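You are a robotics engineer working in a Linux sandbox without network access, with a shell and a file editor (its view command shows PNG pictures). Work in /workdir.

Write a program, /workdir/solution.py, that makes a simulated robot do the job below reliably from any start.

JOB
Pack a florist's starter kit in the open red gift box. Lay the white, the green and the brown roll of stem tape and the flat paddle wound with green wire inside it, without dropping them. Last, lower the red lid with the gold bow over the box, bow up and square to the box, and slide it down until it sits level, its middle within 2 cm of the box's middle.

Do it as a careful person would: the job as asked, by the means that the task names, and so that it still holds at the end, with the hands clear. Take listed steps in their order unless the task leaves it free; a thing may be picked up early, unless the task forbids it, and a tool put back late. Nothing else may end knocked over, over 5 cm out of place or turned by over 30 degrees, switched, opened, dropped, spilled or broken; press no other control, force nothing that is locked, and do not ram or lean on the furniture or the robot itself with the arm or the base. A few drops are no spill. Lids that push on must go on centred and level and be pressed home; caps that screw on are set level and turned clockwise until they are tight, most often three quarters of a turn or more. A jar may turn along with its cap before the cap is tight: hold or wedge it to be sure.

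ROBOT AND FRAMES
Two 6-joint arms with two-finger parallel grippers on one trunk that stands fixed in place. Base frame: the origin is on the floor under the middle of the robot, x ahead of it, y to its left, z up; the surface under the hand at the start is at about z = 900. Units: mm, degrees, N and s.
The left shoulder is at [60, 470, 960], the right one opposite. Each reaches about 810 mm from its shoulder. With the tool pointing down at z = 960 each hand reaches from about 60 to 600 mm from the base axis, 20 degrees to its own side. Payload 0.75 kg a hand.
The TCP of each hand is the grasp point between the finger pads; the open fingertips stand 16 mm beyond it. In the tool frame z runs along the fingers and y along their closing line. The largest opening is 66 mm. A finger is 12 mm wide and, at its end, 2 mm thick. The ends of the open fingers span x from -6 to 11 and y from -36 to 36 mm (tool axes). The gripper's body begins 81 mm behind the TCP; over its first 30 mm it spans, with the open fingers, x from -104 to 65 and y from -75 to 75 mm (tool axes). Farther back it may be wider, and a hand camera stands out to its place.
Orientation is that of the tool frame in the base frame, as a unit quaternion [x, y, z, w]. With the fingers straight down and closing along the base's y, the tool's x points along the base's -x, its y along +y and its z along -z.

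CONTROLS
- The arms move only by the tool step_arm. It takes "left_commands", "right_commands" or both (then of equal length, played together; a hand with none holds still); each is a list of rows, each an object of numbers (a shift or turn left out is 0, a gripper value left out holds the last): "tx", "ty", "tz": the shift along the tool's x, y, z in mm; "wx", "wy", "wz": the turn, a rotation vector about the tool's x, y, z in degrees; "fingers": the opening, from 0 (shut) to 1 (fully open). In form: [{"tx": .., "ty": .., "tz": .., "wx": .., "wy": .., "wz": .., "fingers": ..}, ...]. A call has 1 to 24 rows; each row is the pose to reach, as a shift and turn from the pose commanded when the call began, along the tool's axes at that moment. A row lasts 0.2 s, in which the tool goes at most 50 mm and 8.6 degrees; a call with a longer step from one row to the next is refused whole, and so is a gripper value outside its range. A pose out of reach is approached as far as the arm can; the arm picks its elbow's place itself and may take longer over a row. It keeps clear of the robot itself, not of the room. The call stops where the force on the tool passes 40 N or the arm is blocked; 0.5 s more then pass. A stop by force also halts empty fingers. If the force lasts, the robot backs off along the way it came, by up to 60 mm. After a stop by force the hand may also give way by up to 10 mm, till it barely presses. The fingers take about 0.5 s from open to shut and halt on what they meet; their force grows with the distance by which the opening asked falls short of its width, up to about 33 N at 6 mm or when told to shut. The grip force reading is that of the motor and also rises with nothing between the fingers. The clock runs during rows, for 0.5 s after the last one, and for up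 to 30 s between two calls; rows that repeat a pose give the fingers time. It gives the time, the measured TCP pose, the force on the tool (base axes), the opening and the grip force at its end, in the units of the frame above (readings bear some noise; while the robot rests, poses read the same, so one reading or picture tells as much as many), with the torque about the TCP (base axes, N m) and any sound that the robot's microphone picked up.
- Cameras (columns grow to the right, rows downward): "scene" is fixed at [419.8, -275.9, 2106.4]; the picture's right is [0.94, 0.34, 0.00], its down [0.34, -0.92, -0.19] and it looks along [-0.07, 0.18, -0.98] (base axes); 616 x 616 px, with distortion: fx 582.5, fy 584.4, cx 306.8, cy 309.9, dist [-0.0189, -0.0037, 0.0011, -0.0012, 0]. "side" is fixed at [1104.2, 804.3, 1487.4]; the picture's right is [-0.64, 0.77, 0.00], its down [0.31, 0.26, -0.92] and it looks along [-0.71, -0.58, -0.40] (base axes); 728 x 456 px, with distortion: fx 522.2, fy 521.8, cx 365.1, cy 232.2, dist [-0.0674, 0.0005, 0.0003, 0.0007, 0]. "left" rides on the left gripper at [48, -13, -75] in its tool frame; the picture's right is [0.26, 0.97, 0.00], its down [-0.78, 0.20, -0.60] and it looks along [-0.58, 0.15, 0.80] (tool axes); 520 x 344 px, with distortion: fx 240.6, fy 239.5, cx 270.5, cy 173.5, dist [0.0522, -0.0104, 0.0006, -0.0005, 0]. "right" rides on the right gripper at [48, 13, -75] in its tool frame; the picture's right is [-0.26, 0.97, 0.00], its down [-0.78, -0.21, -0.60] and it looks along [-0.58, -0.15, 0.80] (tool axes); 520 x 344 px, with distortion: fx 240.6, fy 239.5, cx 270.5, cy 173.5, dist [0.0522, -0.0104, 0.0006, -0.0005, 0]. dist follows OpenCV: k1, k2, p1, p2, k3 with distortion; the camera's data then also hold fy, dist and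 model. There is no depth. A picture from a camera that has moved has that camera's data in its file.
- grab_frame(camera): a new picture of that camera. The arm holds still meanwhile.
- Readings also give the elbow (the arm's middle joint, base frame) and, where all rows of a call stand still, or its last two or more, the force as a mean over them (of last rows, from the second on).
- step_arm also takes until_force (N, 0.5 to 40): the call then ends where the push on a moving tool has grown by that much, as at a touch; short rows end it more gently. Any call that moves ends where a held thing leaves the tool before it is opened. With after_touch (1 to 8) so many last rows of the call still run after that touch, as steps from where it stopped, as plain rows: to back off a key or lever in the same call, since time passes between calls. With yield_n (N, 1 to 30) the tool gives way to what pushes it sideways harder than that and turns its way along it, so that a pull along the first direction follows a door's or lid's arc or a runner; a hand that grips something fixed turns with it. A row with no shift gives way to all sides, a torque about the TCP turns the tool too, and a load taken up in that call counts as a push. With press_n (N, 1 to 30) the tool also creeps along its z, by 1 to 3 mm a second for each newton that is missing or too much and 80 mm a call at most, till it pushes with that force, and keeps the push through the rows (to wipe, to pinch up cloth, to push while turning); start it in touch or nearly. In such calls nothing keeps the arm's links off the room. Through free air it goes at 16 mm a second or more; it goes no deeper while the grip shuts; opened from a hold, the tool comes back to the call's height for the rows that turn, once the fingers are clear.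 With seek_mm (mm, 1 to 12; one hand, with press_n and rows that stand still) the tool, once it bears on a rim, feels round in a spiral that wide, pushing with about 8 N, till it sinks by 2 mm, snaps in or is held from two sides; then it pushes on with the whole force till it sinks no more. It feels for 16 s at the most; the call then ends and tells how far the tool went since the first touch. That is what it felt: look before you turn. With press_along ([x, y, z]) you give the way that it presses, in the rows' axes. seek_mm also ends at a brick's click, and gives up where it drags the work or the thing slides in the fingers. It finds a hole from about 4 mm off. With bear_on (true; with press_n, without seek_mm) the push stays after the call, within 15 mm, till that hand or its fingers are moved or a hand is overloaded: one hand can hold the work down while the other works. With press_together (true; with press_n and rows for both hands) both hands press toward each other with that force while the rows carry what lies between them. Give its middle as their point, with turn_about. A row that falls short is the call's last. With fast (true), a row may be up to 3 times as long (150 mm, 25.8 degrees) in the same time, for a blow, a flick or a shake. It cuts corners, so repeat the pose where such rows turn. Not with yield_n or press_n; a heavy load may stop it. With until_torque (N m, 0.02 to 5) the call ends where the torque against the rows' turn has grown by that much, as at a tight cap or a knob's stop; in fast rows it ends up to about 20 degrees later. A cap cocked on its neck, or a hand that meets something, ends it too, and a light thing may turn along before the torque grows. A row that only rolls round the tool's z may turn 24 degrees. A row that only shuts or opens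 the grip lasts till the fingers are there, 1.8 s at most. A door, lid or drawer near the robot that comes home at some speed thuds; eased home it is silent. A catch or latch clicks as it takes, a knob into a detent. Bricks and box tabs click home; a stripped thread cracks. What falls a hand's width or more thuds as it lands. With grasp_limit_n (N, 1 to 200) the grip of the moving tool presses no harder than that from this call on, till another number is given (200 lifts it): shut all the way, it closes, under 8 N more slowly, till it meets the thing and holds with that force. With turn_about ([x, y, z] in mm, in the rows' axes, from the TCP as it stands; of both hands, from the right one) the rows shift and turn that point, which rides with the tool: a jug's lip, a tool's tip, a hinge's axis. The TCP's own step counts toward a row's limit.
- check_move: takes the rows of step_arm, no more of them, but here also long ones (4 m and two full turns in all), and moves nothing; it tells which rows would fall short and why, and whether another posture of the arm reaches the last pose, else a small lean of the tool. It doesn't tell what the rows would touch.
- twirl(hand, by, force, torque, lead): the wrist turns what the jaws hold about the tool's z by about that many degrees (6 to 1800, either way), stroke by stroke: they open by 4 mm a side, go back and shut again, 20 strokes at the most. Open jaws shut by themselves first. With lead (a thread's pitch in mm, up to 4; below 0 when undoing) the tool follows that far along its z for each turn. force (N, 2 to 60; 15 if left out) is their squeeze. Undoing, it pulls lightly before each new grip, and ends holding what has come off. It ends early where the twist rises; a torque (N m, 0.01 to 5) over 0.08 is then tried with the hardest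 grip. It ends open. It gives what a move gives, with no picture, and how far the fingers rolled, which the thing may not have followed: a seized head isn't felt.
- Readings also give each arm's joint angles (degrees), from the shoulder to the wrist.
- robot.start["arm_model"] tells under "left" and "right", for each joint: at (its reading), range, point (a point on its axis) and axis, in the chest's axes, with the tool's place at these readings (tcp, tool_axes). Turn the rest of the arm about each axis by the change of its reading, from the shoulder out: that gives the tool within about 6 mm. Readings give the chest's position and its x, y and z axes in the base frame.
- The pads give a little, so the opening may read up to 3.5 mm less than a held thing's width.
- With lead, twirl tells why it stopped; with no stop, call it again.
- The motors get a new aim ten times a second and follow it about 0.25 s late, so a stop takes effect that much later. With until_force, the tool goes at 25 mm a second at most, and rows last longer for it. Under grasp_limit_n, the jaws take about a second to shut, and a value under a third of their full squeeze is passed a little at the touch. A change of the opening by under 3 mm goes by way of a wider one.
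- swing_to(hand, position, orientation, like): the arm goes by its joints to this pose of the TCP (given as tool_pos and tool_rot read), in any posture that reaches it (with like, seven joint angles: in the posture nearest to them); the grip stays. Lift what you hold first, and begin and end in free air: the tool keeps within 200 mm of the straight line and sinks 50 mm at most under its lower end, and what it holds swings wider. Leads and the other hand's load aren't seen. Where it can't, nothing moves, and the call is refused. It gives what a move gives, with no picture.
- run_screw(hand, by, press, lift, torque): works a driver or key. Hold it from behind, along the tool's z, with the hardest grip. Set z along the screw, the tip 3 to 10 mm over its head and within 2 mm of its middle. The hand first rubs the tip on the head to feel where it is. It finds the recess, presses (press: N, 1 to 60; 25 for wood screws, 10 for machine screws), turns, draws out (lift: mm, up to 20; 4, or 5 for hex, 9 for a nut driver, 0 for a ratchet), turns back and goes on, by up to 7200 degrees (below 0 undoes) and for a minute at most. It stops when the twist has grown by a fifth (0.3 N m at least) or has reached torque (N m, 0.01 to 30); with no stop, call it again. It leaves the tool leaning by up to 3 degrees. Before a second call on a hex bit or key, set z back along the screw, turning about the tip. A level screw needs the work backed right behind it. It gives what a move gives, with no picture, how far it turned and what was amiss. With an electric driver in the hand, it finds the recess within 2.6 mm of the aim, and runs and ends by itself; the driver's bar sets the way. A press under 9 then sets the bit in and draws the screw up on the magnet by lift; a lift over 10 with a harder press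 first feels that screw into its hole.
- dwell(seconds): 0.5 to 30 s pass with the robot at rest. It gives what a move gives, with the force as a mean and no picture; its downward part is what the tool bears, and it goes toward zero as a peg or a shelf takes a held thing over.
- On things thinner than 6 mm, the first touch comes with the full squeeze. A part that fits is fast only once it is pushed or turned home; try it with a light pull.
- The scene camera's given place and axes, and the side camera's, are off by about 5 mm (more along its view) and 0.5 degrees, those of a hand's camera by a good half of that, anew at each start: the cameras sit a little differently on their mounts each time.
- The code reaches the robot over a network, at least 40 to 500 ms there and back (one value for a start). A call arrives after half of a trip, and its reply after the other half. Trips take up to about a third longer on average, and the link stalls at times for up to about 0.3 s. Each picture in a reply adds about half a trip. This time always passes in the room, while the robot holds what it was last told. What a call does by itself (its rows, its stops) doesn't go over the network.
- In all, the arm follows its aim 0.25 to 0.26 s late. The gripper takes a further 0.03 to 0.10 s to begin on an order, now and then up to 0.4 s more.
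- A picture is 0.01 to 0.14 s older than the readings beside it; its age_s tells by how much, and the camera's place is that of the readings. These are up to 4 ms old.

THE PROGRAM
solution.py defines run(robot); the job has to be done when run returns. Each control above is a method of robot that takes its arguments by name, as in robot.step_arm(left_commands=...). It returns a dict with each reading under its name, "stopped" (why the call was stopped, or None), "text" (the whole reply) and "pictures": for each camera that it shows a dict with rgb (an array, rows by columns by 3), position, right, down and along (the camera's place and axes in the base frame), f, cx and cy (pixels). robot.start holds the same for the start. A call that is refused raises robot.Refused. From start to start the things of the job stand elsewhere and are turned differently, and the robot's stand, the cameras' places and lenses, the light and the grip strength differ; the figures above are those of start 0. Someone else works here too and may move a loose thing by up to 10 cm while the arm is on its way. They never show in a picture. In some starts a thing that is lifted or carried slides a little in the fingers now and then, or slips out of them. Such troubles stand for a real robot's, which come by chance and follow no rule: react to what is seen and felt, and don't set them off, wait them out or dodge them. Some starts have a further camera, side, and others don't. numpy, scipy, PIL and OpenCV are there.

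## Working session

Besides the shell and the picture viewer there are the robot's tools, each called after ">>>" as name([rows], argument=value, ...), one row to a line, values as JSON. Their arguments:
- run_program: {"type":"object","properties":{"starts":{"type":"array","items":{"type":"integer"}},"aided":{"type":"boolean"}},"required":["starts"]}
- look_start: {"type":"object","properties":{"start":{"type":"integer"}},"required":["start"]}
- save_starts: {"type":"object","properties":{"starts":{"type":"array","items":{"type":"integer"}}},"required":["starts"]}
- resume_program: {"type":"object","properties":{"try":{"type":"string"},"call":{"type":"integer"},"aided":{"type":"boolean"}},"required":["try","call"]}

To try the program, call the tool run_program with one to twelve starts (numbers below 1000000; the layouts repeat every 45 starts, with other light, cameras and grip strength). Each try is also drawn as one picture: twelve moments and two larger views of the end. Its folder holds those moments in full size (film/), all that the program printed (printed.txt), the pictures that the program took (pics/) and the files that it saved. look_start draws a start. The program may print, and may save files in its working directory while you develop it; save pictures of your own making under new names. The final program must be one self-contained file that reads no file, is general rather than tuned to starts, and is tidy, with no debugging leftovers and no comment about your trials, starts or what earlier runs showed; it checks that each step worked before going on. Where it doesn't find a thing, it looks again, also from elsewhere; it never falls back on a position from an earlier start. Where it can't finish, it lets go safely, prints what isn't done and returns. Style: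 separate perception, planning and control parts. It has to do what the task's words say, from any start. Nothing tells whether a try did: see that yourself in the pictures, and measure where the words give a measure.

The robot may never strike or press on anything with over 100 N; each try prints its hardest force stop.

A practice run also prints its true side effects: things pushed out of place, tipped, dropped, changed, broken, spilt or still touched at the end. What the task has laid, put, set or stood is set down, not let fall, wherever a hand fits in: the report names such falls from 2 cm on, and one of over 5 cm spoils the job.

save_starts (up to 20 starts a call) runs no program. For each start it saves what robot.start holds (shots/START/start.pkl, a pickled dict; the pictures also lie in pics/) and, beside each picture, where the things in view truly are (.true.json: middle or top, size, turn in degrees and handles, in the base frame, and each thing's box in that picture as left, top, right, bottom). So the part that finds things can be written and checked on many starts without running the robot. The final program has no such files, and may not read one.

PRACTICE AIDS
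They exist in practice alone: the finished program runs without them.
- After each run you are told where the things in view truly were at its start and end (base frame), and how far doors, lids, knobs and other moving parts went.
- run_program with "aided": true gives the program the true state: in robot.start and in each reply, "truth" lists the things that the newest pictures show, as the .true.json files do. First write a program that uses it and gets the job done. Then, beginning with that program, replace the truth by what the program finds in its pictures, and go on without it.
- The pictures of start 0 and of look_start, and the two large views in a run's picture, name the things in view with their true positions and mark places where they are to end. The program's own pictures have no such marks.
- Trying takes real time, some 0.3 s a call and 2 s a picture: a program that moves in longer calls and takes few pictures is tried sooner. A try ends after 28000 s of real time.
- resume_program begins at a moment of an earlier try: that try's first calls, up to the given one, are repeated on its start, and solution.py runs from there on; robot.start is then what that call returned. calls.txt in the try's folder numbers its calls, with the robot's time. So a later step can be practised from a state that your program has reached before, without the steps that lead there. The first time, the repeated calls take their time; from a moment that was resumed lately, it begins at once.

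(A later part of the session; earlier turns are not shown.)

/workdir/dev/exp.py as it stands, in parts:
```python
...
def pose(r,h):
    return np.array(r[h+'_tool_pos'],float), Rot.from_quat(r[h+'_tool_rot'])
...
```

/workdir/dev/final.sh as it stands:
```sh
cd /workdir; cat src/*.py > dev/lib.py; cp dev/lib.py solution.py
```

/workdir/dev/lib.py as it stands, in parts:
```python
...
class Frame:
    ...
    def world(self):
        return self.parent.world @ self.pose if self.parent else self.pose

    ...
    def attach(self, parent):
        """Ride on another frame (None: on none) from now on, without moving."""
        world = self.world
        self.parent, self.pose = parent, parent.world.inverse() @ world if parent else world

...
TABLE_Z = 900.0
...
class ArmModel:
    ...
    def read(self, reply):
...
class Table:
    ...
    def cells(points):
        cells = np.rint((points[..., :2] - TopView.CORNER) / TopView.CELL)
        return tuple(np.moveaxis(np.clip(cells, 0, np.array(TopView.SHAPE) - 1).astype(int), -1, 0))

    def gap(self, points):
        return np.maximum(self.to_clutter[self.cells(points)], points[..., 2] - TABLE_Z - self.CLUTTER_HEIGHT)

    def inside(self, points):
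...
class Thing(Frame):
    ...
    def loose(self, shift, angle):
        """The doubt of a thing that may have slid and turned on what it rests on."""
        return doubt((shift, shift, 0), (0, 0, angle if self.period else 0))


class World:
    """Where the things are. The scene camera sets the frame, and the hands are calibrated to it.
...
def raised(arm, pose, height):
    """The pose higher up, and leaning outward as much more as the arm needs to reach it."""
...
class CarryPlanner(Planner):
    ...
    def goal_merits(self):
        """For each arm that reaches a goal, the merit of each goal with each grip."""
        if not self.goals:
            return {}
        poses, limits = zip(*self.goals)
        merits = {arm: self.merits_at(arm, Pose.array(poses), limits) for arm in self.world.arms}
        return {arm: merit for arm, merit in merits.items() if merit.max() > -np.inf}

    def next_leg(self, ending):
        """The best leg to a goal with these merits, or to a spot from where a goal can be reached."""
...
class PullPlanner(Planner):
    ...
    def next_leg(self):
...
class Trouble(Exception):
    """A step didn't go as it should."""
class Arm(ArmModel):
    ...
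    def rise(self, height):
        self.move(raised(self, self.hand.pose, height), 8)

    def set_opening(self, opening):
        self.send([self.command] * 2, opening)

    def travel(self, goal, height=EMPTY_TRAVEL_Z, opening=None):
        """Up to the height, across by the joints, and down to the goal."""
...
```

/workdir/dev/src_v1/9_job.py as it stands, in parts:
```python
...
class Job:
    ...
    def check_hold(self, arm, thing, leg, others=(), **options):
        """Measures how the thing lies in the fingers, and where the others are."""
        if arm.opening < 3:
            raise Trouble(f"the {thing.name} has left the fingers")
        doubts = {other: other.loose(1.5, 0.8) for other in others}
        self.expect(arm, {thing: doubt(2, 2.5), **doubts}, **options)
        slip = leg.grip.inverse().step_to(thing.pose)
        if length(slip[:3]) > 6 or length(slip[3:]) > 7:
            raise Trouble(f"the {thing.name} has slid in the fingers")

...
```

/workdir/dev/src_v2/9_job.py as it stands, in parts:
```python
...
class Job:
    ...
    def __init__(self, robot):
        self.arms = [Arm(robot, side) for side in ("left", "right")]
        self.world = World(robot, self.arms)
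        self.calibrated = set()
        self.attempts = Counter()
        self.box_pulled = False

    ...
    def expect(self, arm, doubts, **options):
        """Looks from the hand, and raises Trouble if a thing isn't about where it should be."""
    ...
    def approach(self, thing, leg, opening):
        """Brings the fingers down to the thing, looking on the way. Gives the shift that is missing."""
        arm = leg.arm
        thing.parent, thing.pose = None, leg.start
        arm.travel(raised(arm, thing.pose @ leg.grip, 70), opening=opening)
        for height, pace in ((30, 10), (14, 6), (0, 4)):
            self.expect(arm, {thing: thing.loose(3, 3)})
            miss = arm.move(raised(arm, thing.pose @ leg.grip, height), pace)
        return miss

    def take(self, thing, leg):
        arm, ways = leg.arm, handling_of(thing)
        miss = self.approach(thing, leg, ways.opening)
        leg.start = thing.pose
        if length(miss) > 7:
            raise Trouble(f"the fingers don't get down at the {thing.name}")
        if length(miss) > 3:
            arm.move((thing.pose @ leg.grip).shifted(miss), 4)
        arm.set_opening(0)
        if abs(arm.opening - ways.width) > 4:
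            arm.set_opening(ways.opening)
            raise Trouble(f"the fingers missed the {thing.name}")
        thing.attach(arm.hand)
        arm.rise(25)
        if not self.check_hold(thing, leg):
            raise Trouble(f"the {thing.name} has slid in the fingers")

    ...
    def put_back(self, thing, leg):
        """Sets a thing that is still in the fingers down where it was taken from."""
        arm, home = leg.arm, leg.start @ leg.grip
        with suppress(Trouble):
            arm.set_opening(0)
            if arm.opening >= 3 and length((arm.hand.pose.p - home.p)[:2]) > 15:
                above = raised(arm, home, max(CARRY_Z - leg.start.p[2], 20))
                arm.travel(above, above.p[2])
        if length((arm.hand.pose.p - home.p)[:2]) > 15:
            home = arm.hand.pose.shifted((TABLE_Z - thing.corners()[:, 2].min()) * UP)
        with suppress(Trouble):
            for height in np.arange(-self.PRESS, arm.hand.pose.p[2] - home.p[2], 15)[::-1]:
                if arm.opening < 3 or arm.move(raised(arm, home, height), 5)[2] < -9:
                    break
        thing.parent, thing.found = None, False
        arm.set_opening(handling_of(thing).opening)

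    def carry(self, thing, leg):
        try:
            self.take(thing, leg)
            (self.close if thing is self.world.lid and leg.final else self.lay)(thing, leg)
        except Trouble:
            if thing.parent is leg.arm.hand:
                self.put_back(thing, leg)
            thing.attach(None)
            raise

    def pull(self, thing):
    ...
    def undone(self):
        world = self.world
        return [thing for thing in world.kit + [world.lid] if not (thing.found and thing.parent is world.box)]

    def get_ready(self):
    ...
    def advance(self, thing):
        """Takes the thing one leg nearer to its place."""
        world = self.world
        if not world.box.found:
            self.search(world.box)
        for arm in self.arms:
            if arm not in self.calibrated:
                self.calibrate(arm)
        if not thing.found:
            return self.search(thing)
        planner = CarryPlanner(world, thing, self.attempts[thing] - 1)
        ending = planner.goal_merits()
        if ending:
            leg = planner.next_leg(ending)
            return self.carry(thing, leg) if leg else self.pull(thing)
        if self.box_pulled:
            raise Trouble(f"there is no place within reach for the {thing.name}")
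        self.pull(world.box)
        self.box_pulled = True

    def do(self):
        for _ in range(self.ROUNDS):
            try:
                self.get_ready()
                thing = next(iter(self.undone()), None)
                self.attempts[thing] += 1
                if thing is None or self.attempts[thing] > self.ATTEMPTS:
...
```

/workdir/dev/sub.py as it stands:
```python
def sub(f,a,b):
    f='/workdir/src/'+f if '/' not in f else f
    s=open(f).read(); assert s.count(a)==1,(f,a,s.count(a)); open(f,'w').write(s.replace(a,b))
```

```bash
cd /workdir/dev; python - <<'E'
from sub import sub
sub('5_locate.py','''        return np.maximum(self.to_clutter[self.cells(points)], points[..., 2] - TABLE_Z - self.CLUTTER_HEIGHT)
''','''        """How far the points are from the clutter; zero for those under the table's top."""
        heights = points[..., 2] - TABLE_Z
        return np.maximum(self.to_clutter[self.cells(points)], heights - self.CLUTTER_HEIGHT) * (heights > 0)
''')
sub('9_job.py','''        self.calibrated = set()
''','''        self.calibrated, self.fallen = set(), set()
''')
sub('9_job.py','''        thing.parent, thing.pose = None, leg.start
        arm.travel(raised(arm, thing.pose @ leg.grip, 70), opening=opening)
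        for height, pace in ((30, 10), (14, 6), (0, 4)):
            self.expect(arm, {thing: thing.loose(3, 3)})
''','''        thing.parent, thing.pose = None, leg.start
        propped = thing is not self.world.box and (thing.pose.tilt > 3 or thing.pose.p[2] > TABLE_Z + 6)
        arm.travel(raised(arm, thing.pose @ leg.grip, 70), opening=opening)
        for height, pace in ((30, 10), (14, 6), (0, 4)):
            self.expect(arm, {thing: thing.loose(3, 3) + World.ASKEW * propped})
''')
sub('9_job.py','''        thing.attach(arm.hand)
        arm.rise(25)
''','''        thing.attach(arm.hand)
        self.fallen.discard(thing)
        arm.rise(25)
''')
sub('9_job.py','''        thing.parent, thing.found = None, False
        arm.set_opening(''','''        if arm.opening < 3:
            self.fallen.add(thing)
        thing.parent, thing.found = None, False
        arm.set_opening(''')
sub('9_job.py','''                self.put_back(thing, leg)
            thing.attach(None)
            raise
''','''                self.put_back(thing, leg)
            raise
''')
sub('9_job.py','''        world = self.world
        return [thing for thing in world.kit + [world.lid] if not (thing.found and thing.parent is world.box)]
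''','''        """What isn't in its place, or fell there, in the order of the job."""
        return [thing for thing in self.world.kit + [self.world.lid]
                if not thing.found or thing.parent is not self.world.box or thing in self.fallen]
''')
sub('9_job.py','''        ending = planner.goal_merits()
        if ending:
            leg = planner.next_leg(ending)
            return self.carry(thing, leg) if leg else self.pull(thing)
        if self.box_pulled:
            raise Trouble(f"there is no place within reach for the {thing.name}")
        self.pull(world.box)
        self.box_pulled = True
''','''        ending = planner.goal_merits()
        leg = planner.next_leg(ending) if ending else None
        if thing.parent is world.box and (leg is None or self.attempts[thing] > self.ATTEMPTS / 2):
            print(f"The {thing.name} fell into its place and can't be laid anew.")
            self.fallen.discard(thing)
        elif leg:
            self.carry(thing, leg)
        elif ending:
            self.pull(thing)
        elif not self.box_pulled:
            self.pull(world.box)
            self.box_pulled = True
        else:
            raise Trouble(f"there is no place within reach for the {thing.name}")
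''')
E
sh build.sh; cd ..; python - <<'E'
s=open('solution.py').read()
a=s.index('F={'); b=s.index('def run')
s=s[:a]+'''F={91:[('drop','white',3,0.2),('drop','brown',2,0.8),('drop','lid',2,0.4)],
   92:[('drop','paddle',3,0.2),('drop','lid',3,0.5)],
   96:[('drop','green',3,0.1),('box','lid',2,(-20,25,0,0,0,-6))],
   97:[('drop','white',2,0.72),('drop','green',2,0.78),('drop','paddle',2,0.85),('drop','lid',2,0.65)],
   98:[('slide','white',2,(1,6)),('slide','brown',1,(2,6)),('slide','paddle',2,(1,6)),('slide','lid',2,(2,6))],
   100:[('drop','white',2,0.85),('drop','brown',2,0.7),('drop','lid',2,0.9)],
   }
'''+s[b:]
open('solution.py','w').write(s)
E
```

```text
Traceback (most recent call last):
  File "<stdin>", line 2, in <module>
  File "/workdir/dev/sub.py", line 3, in sub
    s=open(f).read(); assert s.count(a)==1,(f,a,s.count(a)); open(f,'w').write(s.replace(a,b))
                             ^^^^^^^^^^^^^
AssertionError: ('/workdir/src/5_locate.py', '        return np.maximum(self.to_clutter[self.cells(points)], points[..., 2] - TABLE_Z - self.CLUTTER_HEIGHT)\n', 0)
```

>>> run_program(starts=[91,92,96,97,98,100], aided=true)

```text
start 91: the program ran to its end; ended at 251 s after 100 calls; force stops 0; side effects: stem tape was dropped, not set down; stem tape was dropped, not set down; picture: runs/018_start91/film.png
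truly, at the start (base frame, mm): stem tape middle [499.0, 326.0, 906.0], turned -126.0 degrees; gift box top [561.0, 67.0, 904.0], turned 17.0 degrees; stem tape middle [372.0, 395.0, 906.0], turned -158.0 degrees; stem tape middle [343.0, 185.0, 906.0], turned -154.0 degrees; paddle of florist wire middle [319.0, -61.0, 909.0], turned 35.0 degrees; box lid middle [567.0, -188.0, 926.0], turned -21.0 degrees; gift box middle [561.0, 67.0, 936.0], turned 17.0 degrees
truly, at the end (base frame, mm): stem tape middle [526.0, 111.0, 910.0], turned 178.0 degrees; gift box top [532.0, 93.0, 904.0], turned 17.0 degrees; stem tape middle [532.0, 105.0, 923.0], turned 131.0 degrees; stem tape middle [479.0, 124.0, 925.0], turned -164.0 degrees; paddle of florist wire middle [319.0, -61.0, 909.0], turned 35.0 degrees; box lid middle [567.0, -188.0, 926.0], turned -21.0 degrees; gift box middle [532.0, 93.0, 936.0], turned 17.0 degrees
Setback: the left arm stopped short: the held thing left the tool.
Setback: the left arm stopped short: the held thing left the tool.
Setback: there is no place within reach for the paddle.
Setback: there is no place within reach for the paddle.
Setback: there is no place within reach for the paddle.
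Setback: there is no place within reach for the paddle.
Setback: there is no place within reach for the paddle.
Setback: there is no place within reach for the paddle.
Setback: there is no place within reach for the paddle.
Setback: there is no place within reach for the paddle.
Setback: there is no place within reach for the paddle.
Setback: there is no place within reach for the paddle.
Setback: there is no place within reach for the paddle.
Setback: there is no place within reach for the paddle.
Setback: there is no place within reach for the paddle.
Not done. Not in place: paddle, lid.

start 92: the program ran to its end; ended at 345 s after 151 calls; force stops 0; side effects: none; picture: runs/018_start92/film.png
truly, at the start (base frame, mm): stem tape middle [495.0, 262.0, 906.0], turned 158.0 degrees; gift box top [538.0, -7.0, 904.0], turned 106.0 degrees; stem tape middle [369.0, 290.0, 906.0], turned -93.0 degrees; stem tape middle [358.0, 100.0, 906.0], turned 38.0 degrees; paddle of florist wire middle [373.0, -60.0, 909.0], turned 86.0 degrees; box lid middle [541.0, -221.0, 926.0], turned -178.0 degrees; gift box middle [538.0, -7.0, 936.0], turned 106.0 degrees
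truly, at the end (base frame, mm): stem tape middle [536.0, 11.0, 910.0], turned 116.0 degrees; gift box top [539.0, -6.0, 904.0], turned 107.0 degrees; stem tape middle [537.0, 10.0, 923.0], turned -135.0 degrees; stem tape middle [537.0, 10.0, 936.0], turned 45.0 degrees; paddle of florist wire middle [529.0, 9.0, 952.0], turned 27.0 degrees; box lid middle [539.0, -7.0, 972.0], turned -163.0 degrees; gift box middle [539.0, -6.0, 936.0], turned 107.0 degrees
Setback: the right arm stopped short: the held thing left the tool.
Setback: the right arm stopped short: the held thing left the tool.
The kit is in the box and the lid is on.

start 96: the program ran to its end; ended at 418 s after 210 calls; force stops 0; side effects: stem tape was dropped, not set down; picture: runs/018_start96/film.png
truly, at the start (base frame, mm): stem tape middle [500.0, 112.0, 906.0], turned 91.0 degrees; gift box top [539.0, -44.0, 904.0], turned -174.0 degrees; stem tape middle [323.0, 121.0, 906.0], turned -53.0 degrees; stem tape middle [302.0, 6.0, 906.0], turned 31.0 degrees; paddle of florist wire middle [345.0, -299.0, 909.0], turned -43.0 degrees; box lid middle [529.0, -301.0, 926.0], turned 15.0 degrees; gift box middle [539.0, -44.0, 936.0], turned -174.0 degrees
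truly, at the end (base frame, mm): stem tape middle [519.0, -44.0, 910.0], turned 0.0 degrees; stem tape middle [522.0, -47.0, 923.0], turned -105.0 degrees; stem tape middle [521.0, -42.0, 936.0], turned -21.0 degrees; paddle of florist wire middle [527.0, -42.0, 952.0], turned 51.0 degrees; box lid middle [539.0, -41.0, 972.0], turned 6.0 degrees; gift box middle [539.0, -42.0, 936.0], turned -174.0 degrees
Setback: the white roll isn't where it was expected.
Setback: the right arm stopped short: the held thing left the tool.
Setback: the box isn't where it was expected.
The kit is in the box and the lid is on.

start 97: the program ran to its end; ended at 684 s after 254 calls; force stops 0; side effects: wire paddle was dropped, not set down; stem tape was dropped, not set down; picture: runs/018_start97/film.png
truly, at the start (base frame, mm): stem tape middle [636.0, 297.0, 906.0], turned 17.0 degrees; gift box top [553.0, 120.0, 904.0], turned -90.0 degrees; stem tape middle [499.0, 384.0, 906.0], turned -72.0 degrees; stem tape middle [401.0, 237.0, 906.0], turned -173.0 degrees; paddle of florist wire middle [344.0, -22.0, 909.0], turned -32.0 degrees; box lid middle [568.0, -110.0, 926.0], turned -173.0 degrees; gift box middle [553.0, 120.0, 936.0], turned -90.0 degrees
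truly, at the end (base frame, mm): stem tape middle [598.0, 118.0, 910.0], turned 22.0 degrees; stem tape middle [527.0, 110.0, 910.0], turned 66.0 degrees; stem tape middle [536.0, 111.0, 923.0], turned -143.0 degrees; paddle of florist wire middle [542.0, 106.0, 955.0], turned -51.0 degrees; box lid middle [556.0, 120.0, 979.0], turned 0.0 degrees; gift box middle [555.0, 119.0, 936.0], turned -89.0 degrees
Setback: the left arm stopped short: the held thing left the tool.
Setback: the left arm stopped short: the held thing left the tool.
Setback: the left arm stopped short: the held thing left the tool.
Setback: the paddle can't be found.
Setback: the paddle can't be found.
Setback: the right arm stopped short: the held thing left the tool.
The kit is in the box and the lid is on.

start 98: the program ran to its end; ended at 382 s after 183 calls; force stops 0; side effects: none; picture: runs/018_start98/film.png
truly, at the start (base frame, mm): stem tape middle [605.0, 123.0, 906.0], turned 153.0 degrees; gift box top [450.0, -96.0, 904.0], turned -90.0 degrees; stem tape middle [342.0, 164.0, 906.0], turned 4.0 degrees; stem tape middle [317.0, -124.0, 906.0], turned 4.0 degrees; paddle of florist wire middle [335.0, -274.0, 909.0], turned 100.0 degrees; box lid middle [529.0, -330.0, 926.0], turned -91.0 degrees; gift box middle [450.0, -96.0, 936.0], turned -90.0 degrees
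truly, at the end (base frame, mm): stem tape middle [454.0, -76.0, 910.0], turned 35.0 degrees; stem tape middle [453.0, -73.0, 923.0], turned 45.0 degrees; stem tape middle [409.0, -133.0, 910.0], turned -72.0 degrees; paddle of florist wire middle [447.0, -81.0, 939.0], turned 14.0 degrees; box lid middle [443.0, -100.0, 972.0], turned 180.0 degrees; gift box middle [443.0, -99.0, 936.0], turned -90.0 degrees
The kit is in the box and the lid is on.

start 100: the program ran to its end; ended at 219 s after 78 calls; force stops 0; side effects: gift box was pushed out of place; stem tape was dropped, not set down; picture: runs/018_start100/film.png
truly, at the start (base frame, mm): stem tape middle [567.0, 257.0, 906.0], turned -41.0 degrees; gift box top [590.0, 75.0, 904.0], turned -80.0 degrees; stem tape middle [453.0, 265.0, 906.0], turned -99.0 degrees; stem tape middle [358.0, 73.0, 906.0], turned 141.0 degrees; paddle of florist wire middle [365.0, -68.0, 909.0], turned 103.0 degrees; box lid middle [490.0, -260.0, 926.0], turned -67.0 degrees; gift box middle [590.0, 75.0, 936.0], turned -80.0 degrees
truly, at the end (base frame, mm): stem tape middle [568.0, 110.0, 910.0], turned 108.0 degrees; gift box top [534.0, 102.0, 904.0], turned -74.0 degrees; stem tape middle [515.0, 115.0, 918.0], turned -151.0 degrees; stem tape middle [358.0, 73.0, 906.0], turned 141.0 degrees; paddle of florist wire middle [365.0, -68.0, 909.0], turned 103.0 degrees; box lid middle [490.0, -260.0, 926.0], turned -67.0 degrees; gift box middle [534.0, 102.0, 936.0], turned -74.0 degrees
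Setback: the left arm stopped short: the held thing left the tool.
Setback: the green roll isn't where it was expected.
Setback: there is no place within reach for the brown roll.
Setback: there is no place within reach for the brown roll.
Setback: there is no place within reach for the brown roll.
Setback: there is no place within reach for the brown roll.
Setback: there is no place within reach for the brown roll.
Setback: there is no place within reach for the brown roll.
Setback: there is no place within reach for the brown roll.
Setback: there is no place within reach for the brown roll.
Setback: there is no place within reach for the brown roll.
Setback: there is no place within reach for the brown roll.
Setback: there is no place within reach for the brown roll.
Setback: there is no place within reach for the brown roll.
Setback: there is no place within reach for the brown roll.
Not done. Not in place: brown roll, paddle, lid.
```

```bash
cd /workdir; grep -v "PRINT" runs/018_start100/log.txt | cut -c1-250 | sed -n '/FAULT/,$p' | grep -v "  miss" | head -24;  grep -v "PRINT" runs/018_start100/log.txt | cut -c1-250 | sed -n '/PULL/,$p' | head -12; echo; grep -v "PRINT" runs/018_start98/log.txt | cut -c1-200 | sed -n '/FAULT/,$p' | grep -A7 FAULT;  echo; grep -v "PRINT\|  miss\| look " runs/018_start97/log.txt | cut -c1-200 | sed -n '/FAULT/,$p'
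```

```text
[23] FAULT ('drop', 'white', 2, 0.85) (562.9 243.1 926.5 y-29.6 t0.5)
[26] TROUBLE the left arm stopped short: the held thing left the tool
[27]   opening 0 0.0
[28]   opening 39 39.0
[32] survey white(619.5 66.6 903.5 y0.0 t0.0)T(619 80 z904-917 y104 t180)
[32] === PLAN green roll left lean 17 final True merit -0.4 end (544.8 73.2 903.5 y-79.1 t0.0) stretch 418 583 3s
[34] look box:226/236 green:155/164 c3 dh [-0.3 -1.0 -0.2 0.0 0.2 -0.2] green d[-0.9 3.0 -0.0 -0.0 -0.0 0.0] (451.6 249.9 900.0 y-30.0 t0.0) T(453 265 z900-913 y-99 t0)
[36] look box:225/234 green:202/216 c0 dh [-0.1 0.1 0.1 0.1 -0.1 0.0] green d[-0.3 0.2 0.0 -0.0 -0.0 -0.0] (451.3 250.1 900.0 y-30.0 t0.0) T(453 265 z900-913 y-99 t0)
[38] look box:221/233 green:199/215 c0 dh [-0.1 0.0 0.1 0.1 0.1 -0.0] green d[-0.0 0.0 -0.0 -0.0 -0.0 -0.0] (451.3 250.1 900.0 y-30.0 t0.0) T(453 265 z900-913 y-99 t0)
[40]   opening 0 21.9
[42] look box:177/187 green:143/157 c1 dh [-0.0 -0.1 0.2 -0.0 -0.0 -0.0] green d[-1.1 1.2 0.3 -0.3 -0.8 0.4] (453.7 249.4 926.0 y-30.7 t1.2) T(455 264 z926-940 y-102 t1) box d[0.0 0.1 -0.0 -0.0 -0.0 -0.0] (590.1 60.6 900.0 y10.9 t0.0) T(590 75 z900-9
[44] look box:129/135 lid:5/5 white:81/90 green:154/161 paddle:22/28 c3 dh [1.6 0.7 0.9 -0.2 -0.1 -0.0] green d[0.2 -0.0 -0.2 -0.1 -0.3 0.9] (549.0 72.6 1007.0 y-80.2 t10.9) T(548 89 z1000-1028 y-150 t10) box d[-0.3 -0.4 -0.0 0.0 -0.0 0.1] (589.8 60.
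[47]   opening 39 38.8
[49] look box:69/160 lid:44/50 white:16/126 green:192/201 paddle:0/1 c37 dh [3.9 1.5 1.7 0.0 -0.7 -0.7] green d[5.8 0.6 10.3 -6.0 -13.5 2.2] (550.1 74.3 913.8 y-77.4 t14.8) T(545 89 z901-936 y-150 t14)
[49] TROUBLE the green roll isn't where it was expected
[53] survey box(564.9 61.2 900.0 y16.8 t0.0)T(564 76 z900-972 y-74 t0) white(593.6 70.3 903.5 y5.8 t0.0)T(598 84 z904-917 y109 t180) green(546.6 72.8 913.8 y-77.4 t14.8)T(545 89 z901-936 y-150 t14)
[53] === PULL box left lean 20 final False merit -28.1 end (530.7 88.9 900.0 y16.8 t0.0) stretch 537 497 1s
[55] look box:233/274 lid:61/69 white:15/48 green:133/140 c7 dh [-0.1 -0.5 -0.5 -0.5 0.4 0.1] box d[1.4 1.4 0.0 0.0 -0.0 -0.5] (566.3 62.6 900.0 y16.2 t0.0) T(564 76 z900-972 y-74 t0)
[57] look box:261/299 lid:46/53 white:7/15 green:104/112 c1 dh [0.2 0.0 0.5 -0.1 0.1 0.2] box d[-0.5 0.4 -0.0 0.0 -0.0 -0.0] (565.8 63.0 900.0 y16.2 t0.0) T(564 76 z900-972 y-74 t0)
[59] look box:249/285 lid:38/45 white:5/10 green:67/73 c0 dh [-0.1 0.0 -0.5 0.1 0.1 0.0] box d[0.0 0.1 -0.0 0.0 0.0 -0.1] (565.8 63.1 900.0 y16.1 t0.0) T(564 76 z900-972 y-74 t0)
[65] survey box(534.7 87.2 900.0 y16.2 t0.0)T(534 102 z900-972 y-74 t0) white(563.4 96.0 903.5 y5.3 t0.0)T(568 110 z904-917 y108 t180) green(516.4 98.9 913.8 y-78.0 t14.8)T(515 115 z901-936 y-151 t14)
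[65] TROUBLE there is no place within reach for the brown roll
[66] survey
[66] TROUBLE there is no place within reach for the brown roll
[53] === PULL box left lean 20 final False merit -28.1 end (530.7 88.9 900.0 y16.8 t0.0) stretch 537 497 1s
[55] look box:233/274 lid:61/69 white:15/48 green:133/140 c7 dh [-0.1 -0.5 -0.5 -0.5 0.4 0.1] box d[1.4 1.4 0.0 0.0 -0.0 -0.5] (566.3 62.6 900.0 y16.2 t0.0) T(564 76 z900-972 y-74 t0)
[56]   miss [0.5 -0.4 -1.2 0.2 0.1 -0.3] F [21.8 -16.5 5.8] w 0.1
[57] look box:261/299 lid:46/53 white:7/15 green:104/112 c1 dh [0.2 0.0 0.5 -0.1 0.1 0.2] box d[-0.5 0.4 -0.0 0.0 -0.0 -0.0] (565.8 63.0 900.0 y16.2 t0.0) T(564 76 z900-972 y-74 t0)
[58]   miss [-1.9 -0.7 0.7 -0.1 -0.0 -0.0] F [4.2 -3.5 8.1] w 0.1
[59] look box:249/285 lid:38/45 white:5/10 green:67/73 c0 dh [-0.1 0.0 -0.5 0.1 0.1 0.0] box d[0.0 0.1 -0.0 0.0 0.0 -0.1] (565.8 63.1 900.0 y16.1 t0.0) T(564 76 z900-972 y-74 t0)
[60]   miss [0.4 1.1 -0.4 0.3 -0.1 0.1] F [20.5 -14.8 3.7] w 0.1
[61]   miss [-0.9 0.4 -2.1 0.2 0.1 -0.0] F [18.2 -13.4 2.8] w 0.1
[62]   miss [-0.5 -0.3 -0.7 -0.0 0.4 0.1] F [-1.8 1.2 -8.6] w 0.1
[65] survey box(534.7 87.2 900.0 y16.2 t0.0)T(534 102 z900-972 y-74 t0) white(563.4 96.0 903.5 y5.3 t0.0)T(568 110 z904-917 y108 t180) green(516.4 98.9 913.8 y-78.0 t14.8)T(515 115 z901-936 y-151 t14)
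[65] TROUBLE there is no place within reach for the brown roll
[66] survey

[24] FAULT ('slide', 'white', 2, (1, 6)) (597.2 125.7 925.8 y-45.8 t0.6)
[28] look box:70/73 white:165/165 brown:31/34 paddle:48/53 c4 dh [0.4 -0.8 0.4 -0.4 -0.1 -0.0] white d[-0.2 -0.0 0.5 1.2 -1.8 -0.0] (324.0 36.0 1003.5 y-150.6 t1.9) T(329 35 z1002-1018 y51 t2) box d[0
[29]   miss [-1.0 -0.6 1.9 -0.2 0.1 -0.2] F [3.1 -2.1 6.2] w 22.5
[30]   miss [-1.3 -0.4 -2.2 -0.1 0.1 -0.2] F [10.9 -5.7 15.7] w 22.5
[31]   opening 39 39.6
[32]   miss [0.2 0.1 -0.1 0.0 0.3 0.2] F [-1.0 1.6 -8.9] w 39.6
[33] look box:86/86 white:177/180 brown:26/26 c2 dh [-0.3 -0.8 0.3 0.0 0.3 0.2] white d[1.3 -0.2 0.0 -0.0 0.0 -0.0] (326.3 34.8 900.0 y-150.0 t0.0) T(331 34 z900-913 y52 t0)
[37] survey
--
[111] FAULT ('slide', 'brown', 1, (2, 6)) (311.6 -122.5 900.0 y165.0 t0.0)
[114]   miss [-1.3 -1.0 -2.8 -0.5 0.2 -0.3] F [-0.9 -3.2 -7.5] w 21.3
[115] look box:99/116 brown:144/174 c2 dh [0.2 -0.1 -0.1 -0.1 -0.0 0.0] brown d[-1.9 0.1 -0.2 -1.1 -2.3 -0.5] (311.4 -121.1 927.8 y165.8 t2.2) T(317 -122 z927-942 y3 t1) box d[-0.1 0.1 0.0 0.0 0.0 -0.
[117] look box:184/240 white:1/3 green:7/9 brown:140/173 c3 dh [-0.0 0.9 0.8 -0.2 -0.0 -0.1] brown d[0.1 -0.1 -0.2 0.4 -0.1 -0.4] (408.7 -124.7 1003.5 y90.4 t0.5) T(414 -126 z1002-1017 y-73 t2) box d[
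[118]   miss [0.1 -0.7 1.5 -0.1 -0.0 0.0] F [3.2 3.3 5.9] w 21.2
[119]   miss [-0.3 -0.6 -3.3 -0.4 0.2 -0.3] F [10.0 10.0 16.4] w 21.2
[120]   opening 39 39.3
[121]   miss [-0.4 -0.4 -0.4 -0.0 0.1 -0.1] F [-0.4 -2.2 -9.1] w 39.4
--
[137] FAULT ('slide', 'paddle', 2, (1, 6)) (331.4 -270.8 925.0 y100.2 t1.4)
[141] look box:147/163 lid:43/44 white:1/3 green:10/23 brown:0/6 paddle:178/200 c5 dh [-0.3 0.1 -0.5 0.0 -0.0 -0.1] paddle d[-1.0 -1.5 2.6 -1.1 -2.3 -0.2] (447.5 -77.0 999.2 y15.1 t2.5) T(449 -78 z100
[142]   miss [0.9 0.6 5.5 0.6 -0.3 -0.1] F [4.8 3.8 5.7] w 49.3
[143]   miss [0.5 -0.2 -1.4 -0.2 0.3 0.1] F [17.0 18.7 4.0] w 49.3
[144]   opening 64 64.3
[145]   miss [0.0 0.1 0.2 -0.1 0.1 0.3] F [-18.5 -18.0 -9.2] w 64.3
[146] look box:212/235 white:5/8 green:7/30 brown:40/59 paddle:137/144 c22 dh [-3.4 0.3 0.9 0.5 -0.4 -0.2] paddle d[-4.8 1.2 0.0 0.0 -0.0 -1.0] (441.9 -76.8 929.7 y13.8 t0.0) T(448 -78 z930-948 y14 t0
[150] survey
--
[160] FAULT ('slide', 'lid', 2, (2, 6)) (524.9 -332.6 924.8 y88.8 t0.9)
[166] look box:154/202 lid:394/428 white:12/14 green:6/14 paddle:2/4 c2 dh [1.4 0.4 0.2 0.0 0.0 -0.0] lid d[0.2 -0.2 0.0 0.3 0.4 -0.0] (433.6 -97.1 1018.3 y-0.5 t6.7) T(436 -102 z1005-1082 y180 t6) bo
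[167]   miss [0.6 -0.2 -0.1 -0.1 -0.1 -0.1] F [14.9 14.1 4.1] w 15.1
[169] look box:156/194 lid:408/427 white:8/10 green:6/9 c0 dh [0.2 0.1 0.1 0.0 0.0 0.1] lid d[0.0 -0.0 -0.0 0.1 -0.0 -0.0] (432.5 -97.3 994.8 y-0.4 t7.0) T(434 -102 z981-1059 y180 t6) box d[-0.1 0.1 -
[170]   miss [0.2 -0.6 1.4 0.2 -0.1 0.1] F [3.3 1.2 6.2] w 15.1
[171]   miss [0.3 0.5 1.2 0.1 -0.3 -0.0] F [-13.0 -14.2 -6.2] w 15.1
[172]   miss [0.4 0.3 0.7 -0.2 -0.1 -0.2] F [-13.8 -16.2 -7.1] w 15.1
[173]   miss [0.4 -0.3 -0.3 -0.2 0.1 -0.2] F [15.8 17.4 4.8] w 15.1

[24] FAULT ('drop', 'white', 2, 0.72) (632.2 291.8 924.6 y-1.7 t0.8)
[27] TROUBLE the left arm stopped short: the held thing left the tool
[28]   opening 0 0.1
[29]   opening 39 39.0
[32] survey white(591.5 113.0 903.5 y-0.0 t0.0)T(596 118 z904-917 y22 t180)
[32] === PLAN green roll left lean 17 final True merit 5.6 end (521.1 148.8 903.5 y0.5 t0.0) stretch 419 554 0s
[40]   opening 0 21.7
[42] FAULT ('drop', 'green', 2, 0.78) (496.8 377.9 925.4 y-14.6 t1.0)
[45] TROUBLE the left arm stopped short: the held thing left the tool
[46]   opening 0 0.0
[47]   opening 39 38.8
[50] survey green(538.3 255.6 900.0 y0.0 t0.0)T(544 264 z900-913 y51 t180)
[50] === PLAN green roll left lean 17 final True merit 5.6 end (521.5 106.8 903.5 y0.5 t0.0) stretch 491 552 0s
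[58]   opening 0 21.6
[65]   opening 39 38.6
[71] survey
[71] === PLAN brown roll left lean 22 final True merit 5.6 end (528.6 106.7 916.6 y0.6 t0.0) stretch 372 549 0s
[79]   opening 0 22.3
[86]   opening 39 39.1
[92] survey
[92] === PLAN paddle left lean 18 final True merit 4.4 end (535.7 113.7 929.7 y-44.4 t0.0) stretch 541 569 5s
[101]   opening 0 49.5
[103] FAULT ('drop', 'paddle', 2, 0.85) (339.8 -29.4 923.6 y-31.7 t0.4)
[106] TROUBLE the left arm stopped short: the held thing left the tool
[107]   opening 0 0.0
[108]   opening 64 64.7
[111] survey paddle LOSTT(541 107 z930-980 y-51 t90)
[141] TROUBLE the paddle can't be found
[142] survey paddle LOSTT(541 107 z930-980 y-51 t90)
[172] TROUBLE the paddle can't be found
[173] survey paddle LOSTT(541 107 z930-980 y-51 t90)
[184] survey
[184] === PLAN lid right lean 31 final False merit 2.2 end (395.0 -70.0 900.0 y120.0 t0.0) stretch 553 532 4s
[192]   opening 0 15.1
[194] FAULT ('drop', 'lid', 2, 0.65) (562.1 -118.3 923.7 y7.6 t0.3)
[197] TROUBLE the right arm stopped short: the held thing left the tool
[198]   opening 0 0.0
[199]   opening 42 41.6
[202] survey lid(479.7 -102.5 900.0 y57.0 t0.0)T(483 -97 z900-952 y-123 t0)
[202] === PLAN lid right lean 18 final False merit 0.6 end (395.0 -70.0 900.0 y120.0 t0.0) stretch 541 545 2s
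[210]   opening 0 15.1
[217]   opening 42 41.6
[223] survey lid(393.5 -66.8 900.0 y120.7 t0.0)T(397 -61 z900-952 y-60 t0)
[223] === PLAN lid left lean 49 final True merit 6.1 end (549.3 113.9 972.1 y0.4 t0.0) stretch 491 533 0s
[232]   opening 0 15.3
[248]   opening 42 42.5
[254] survey
```

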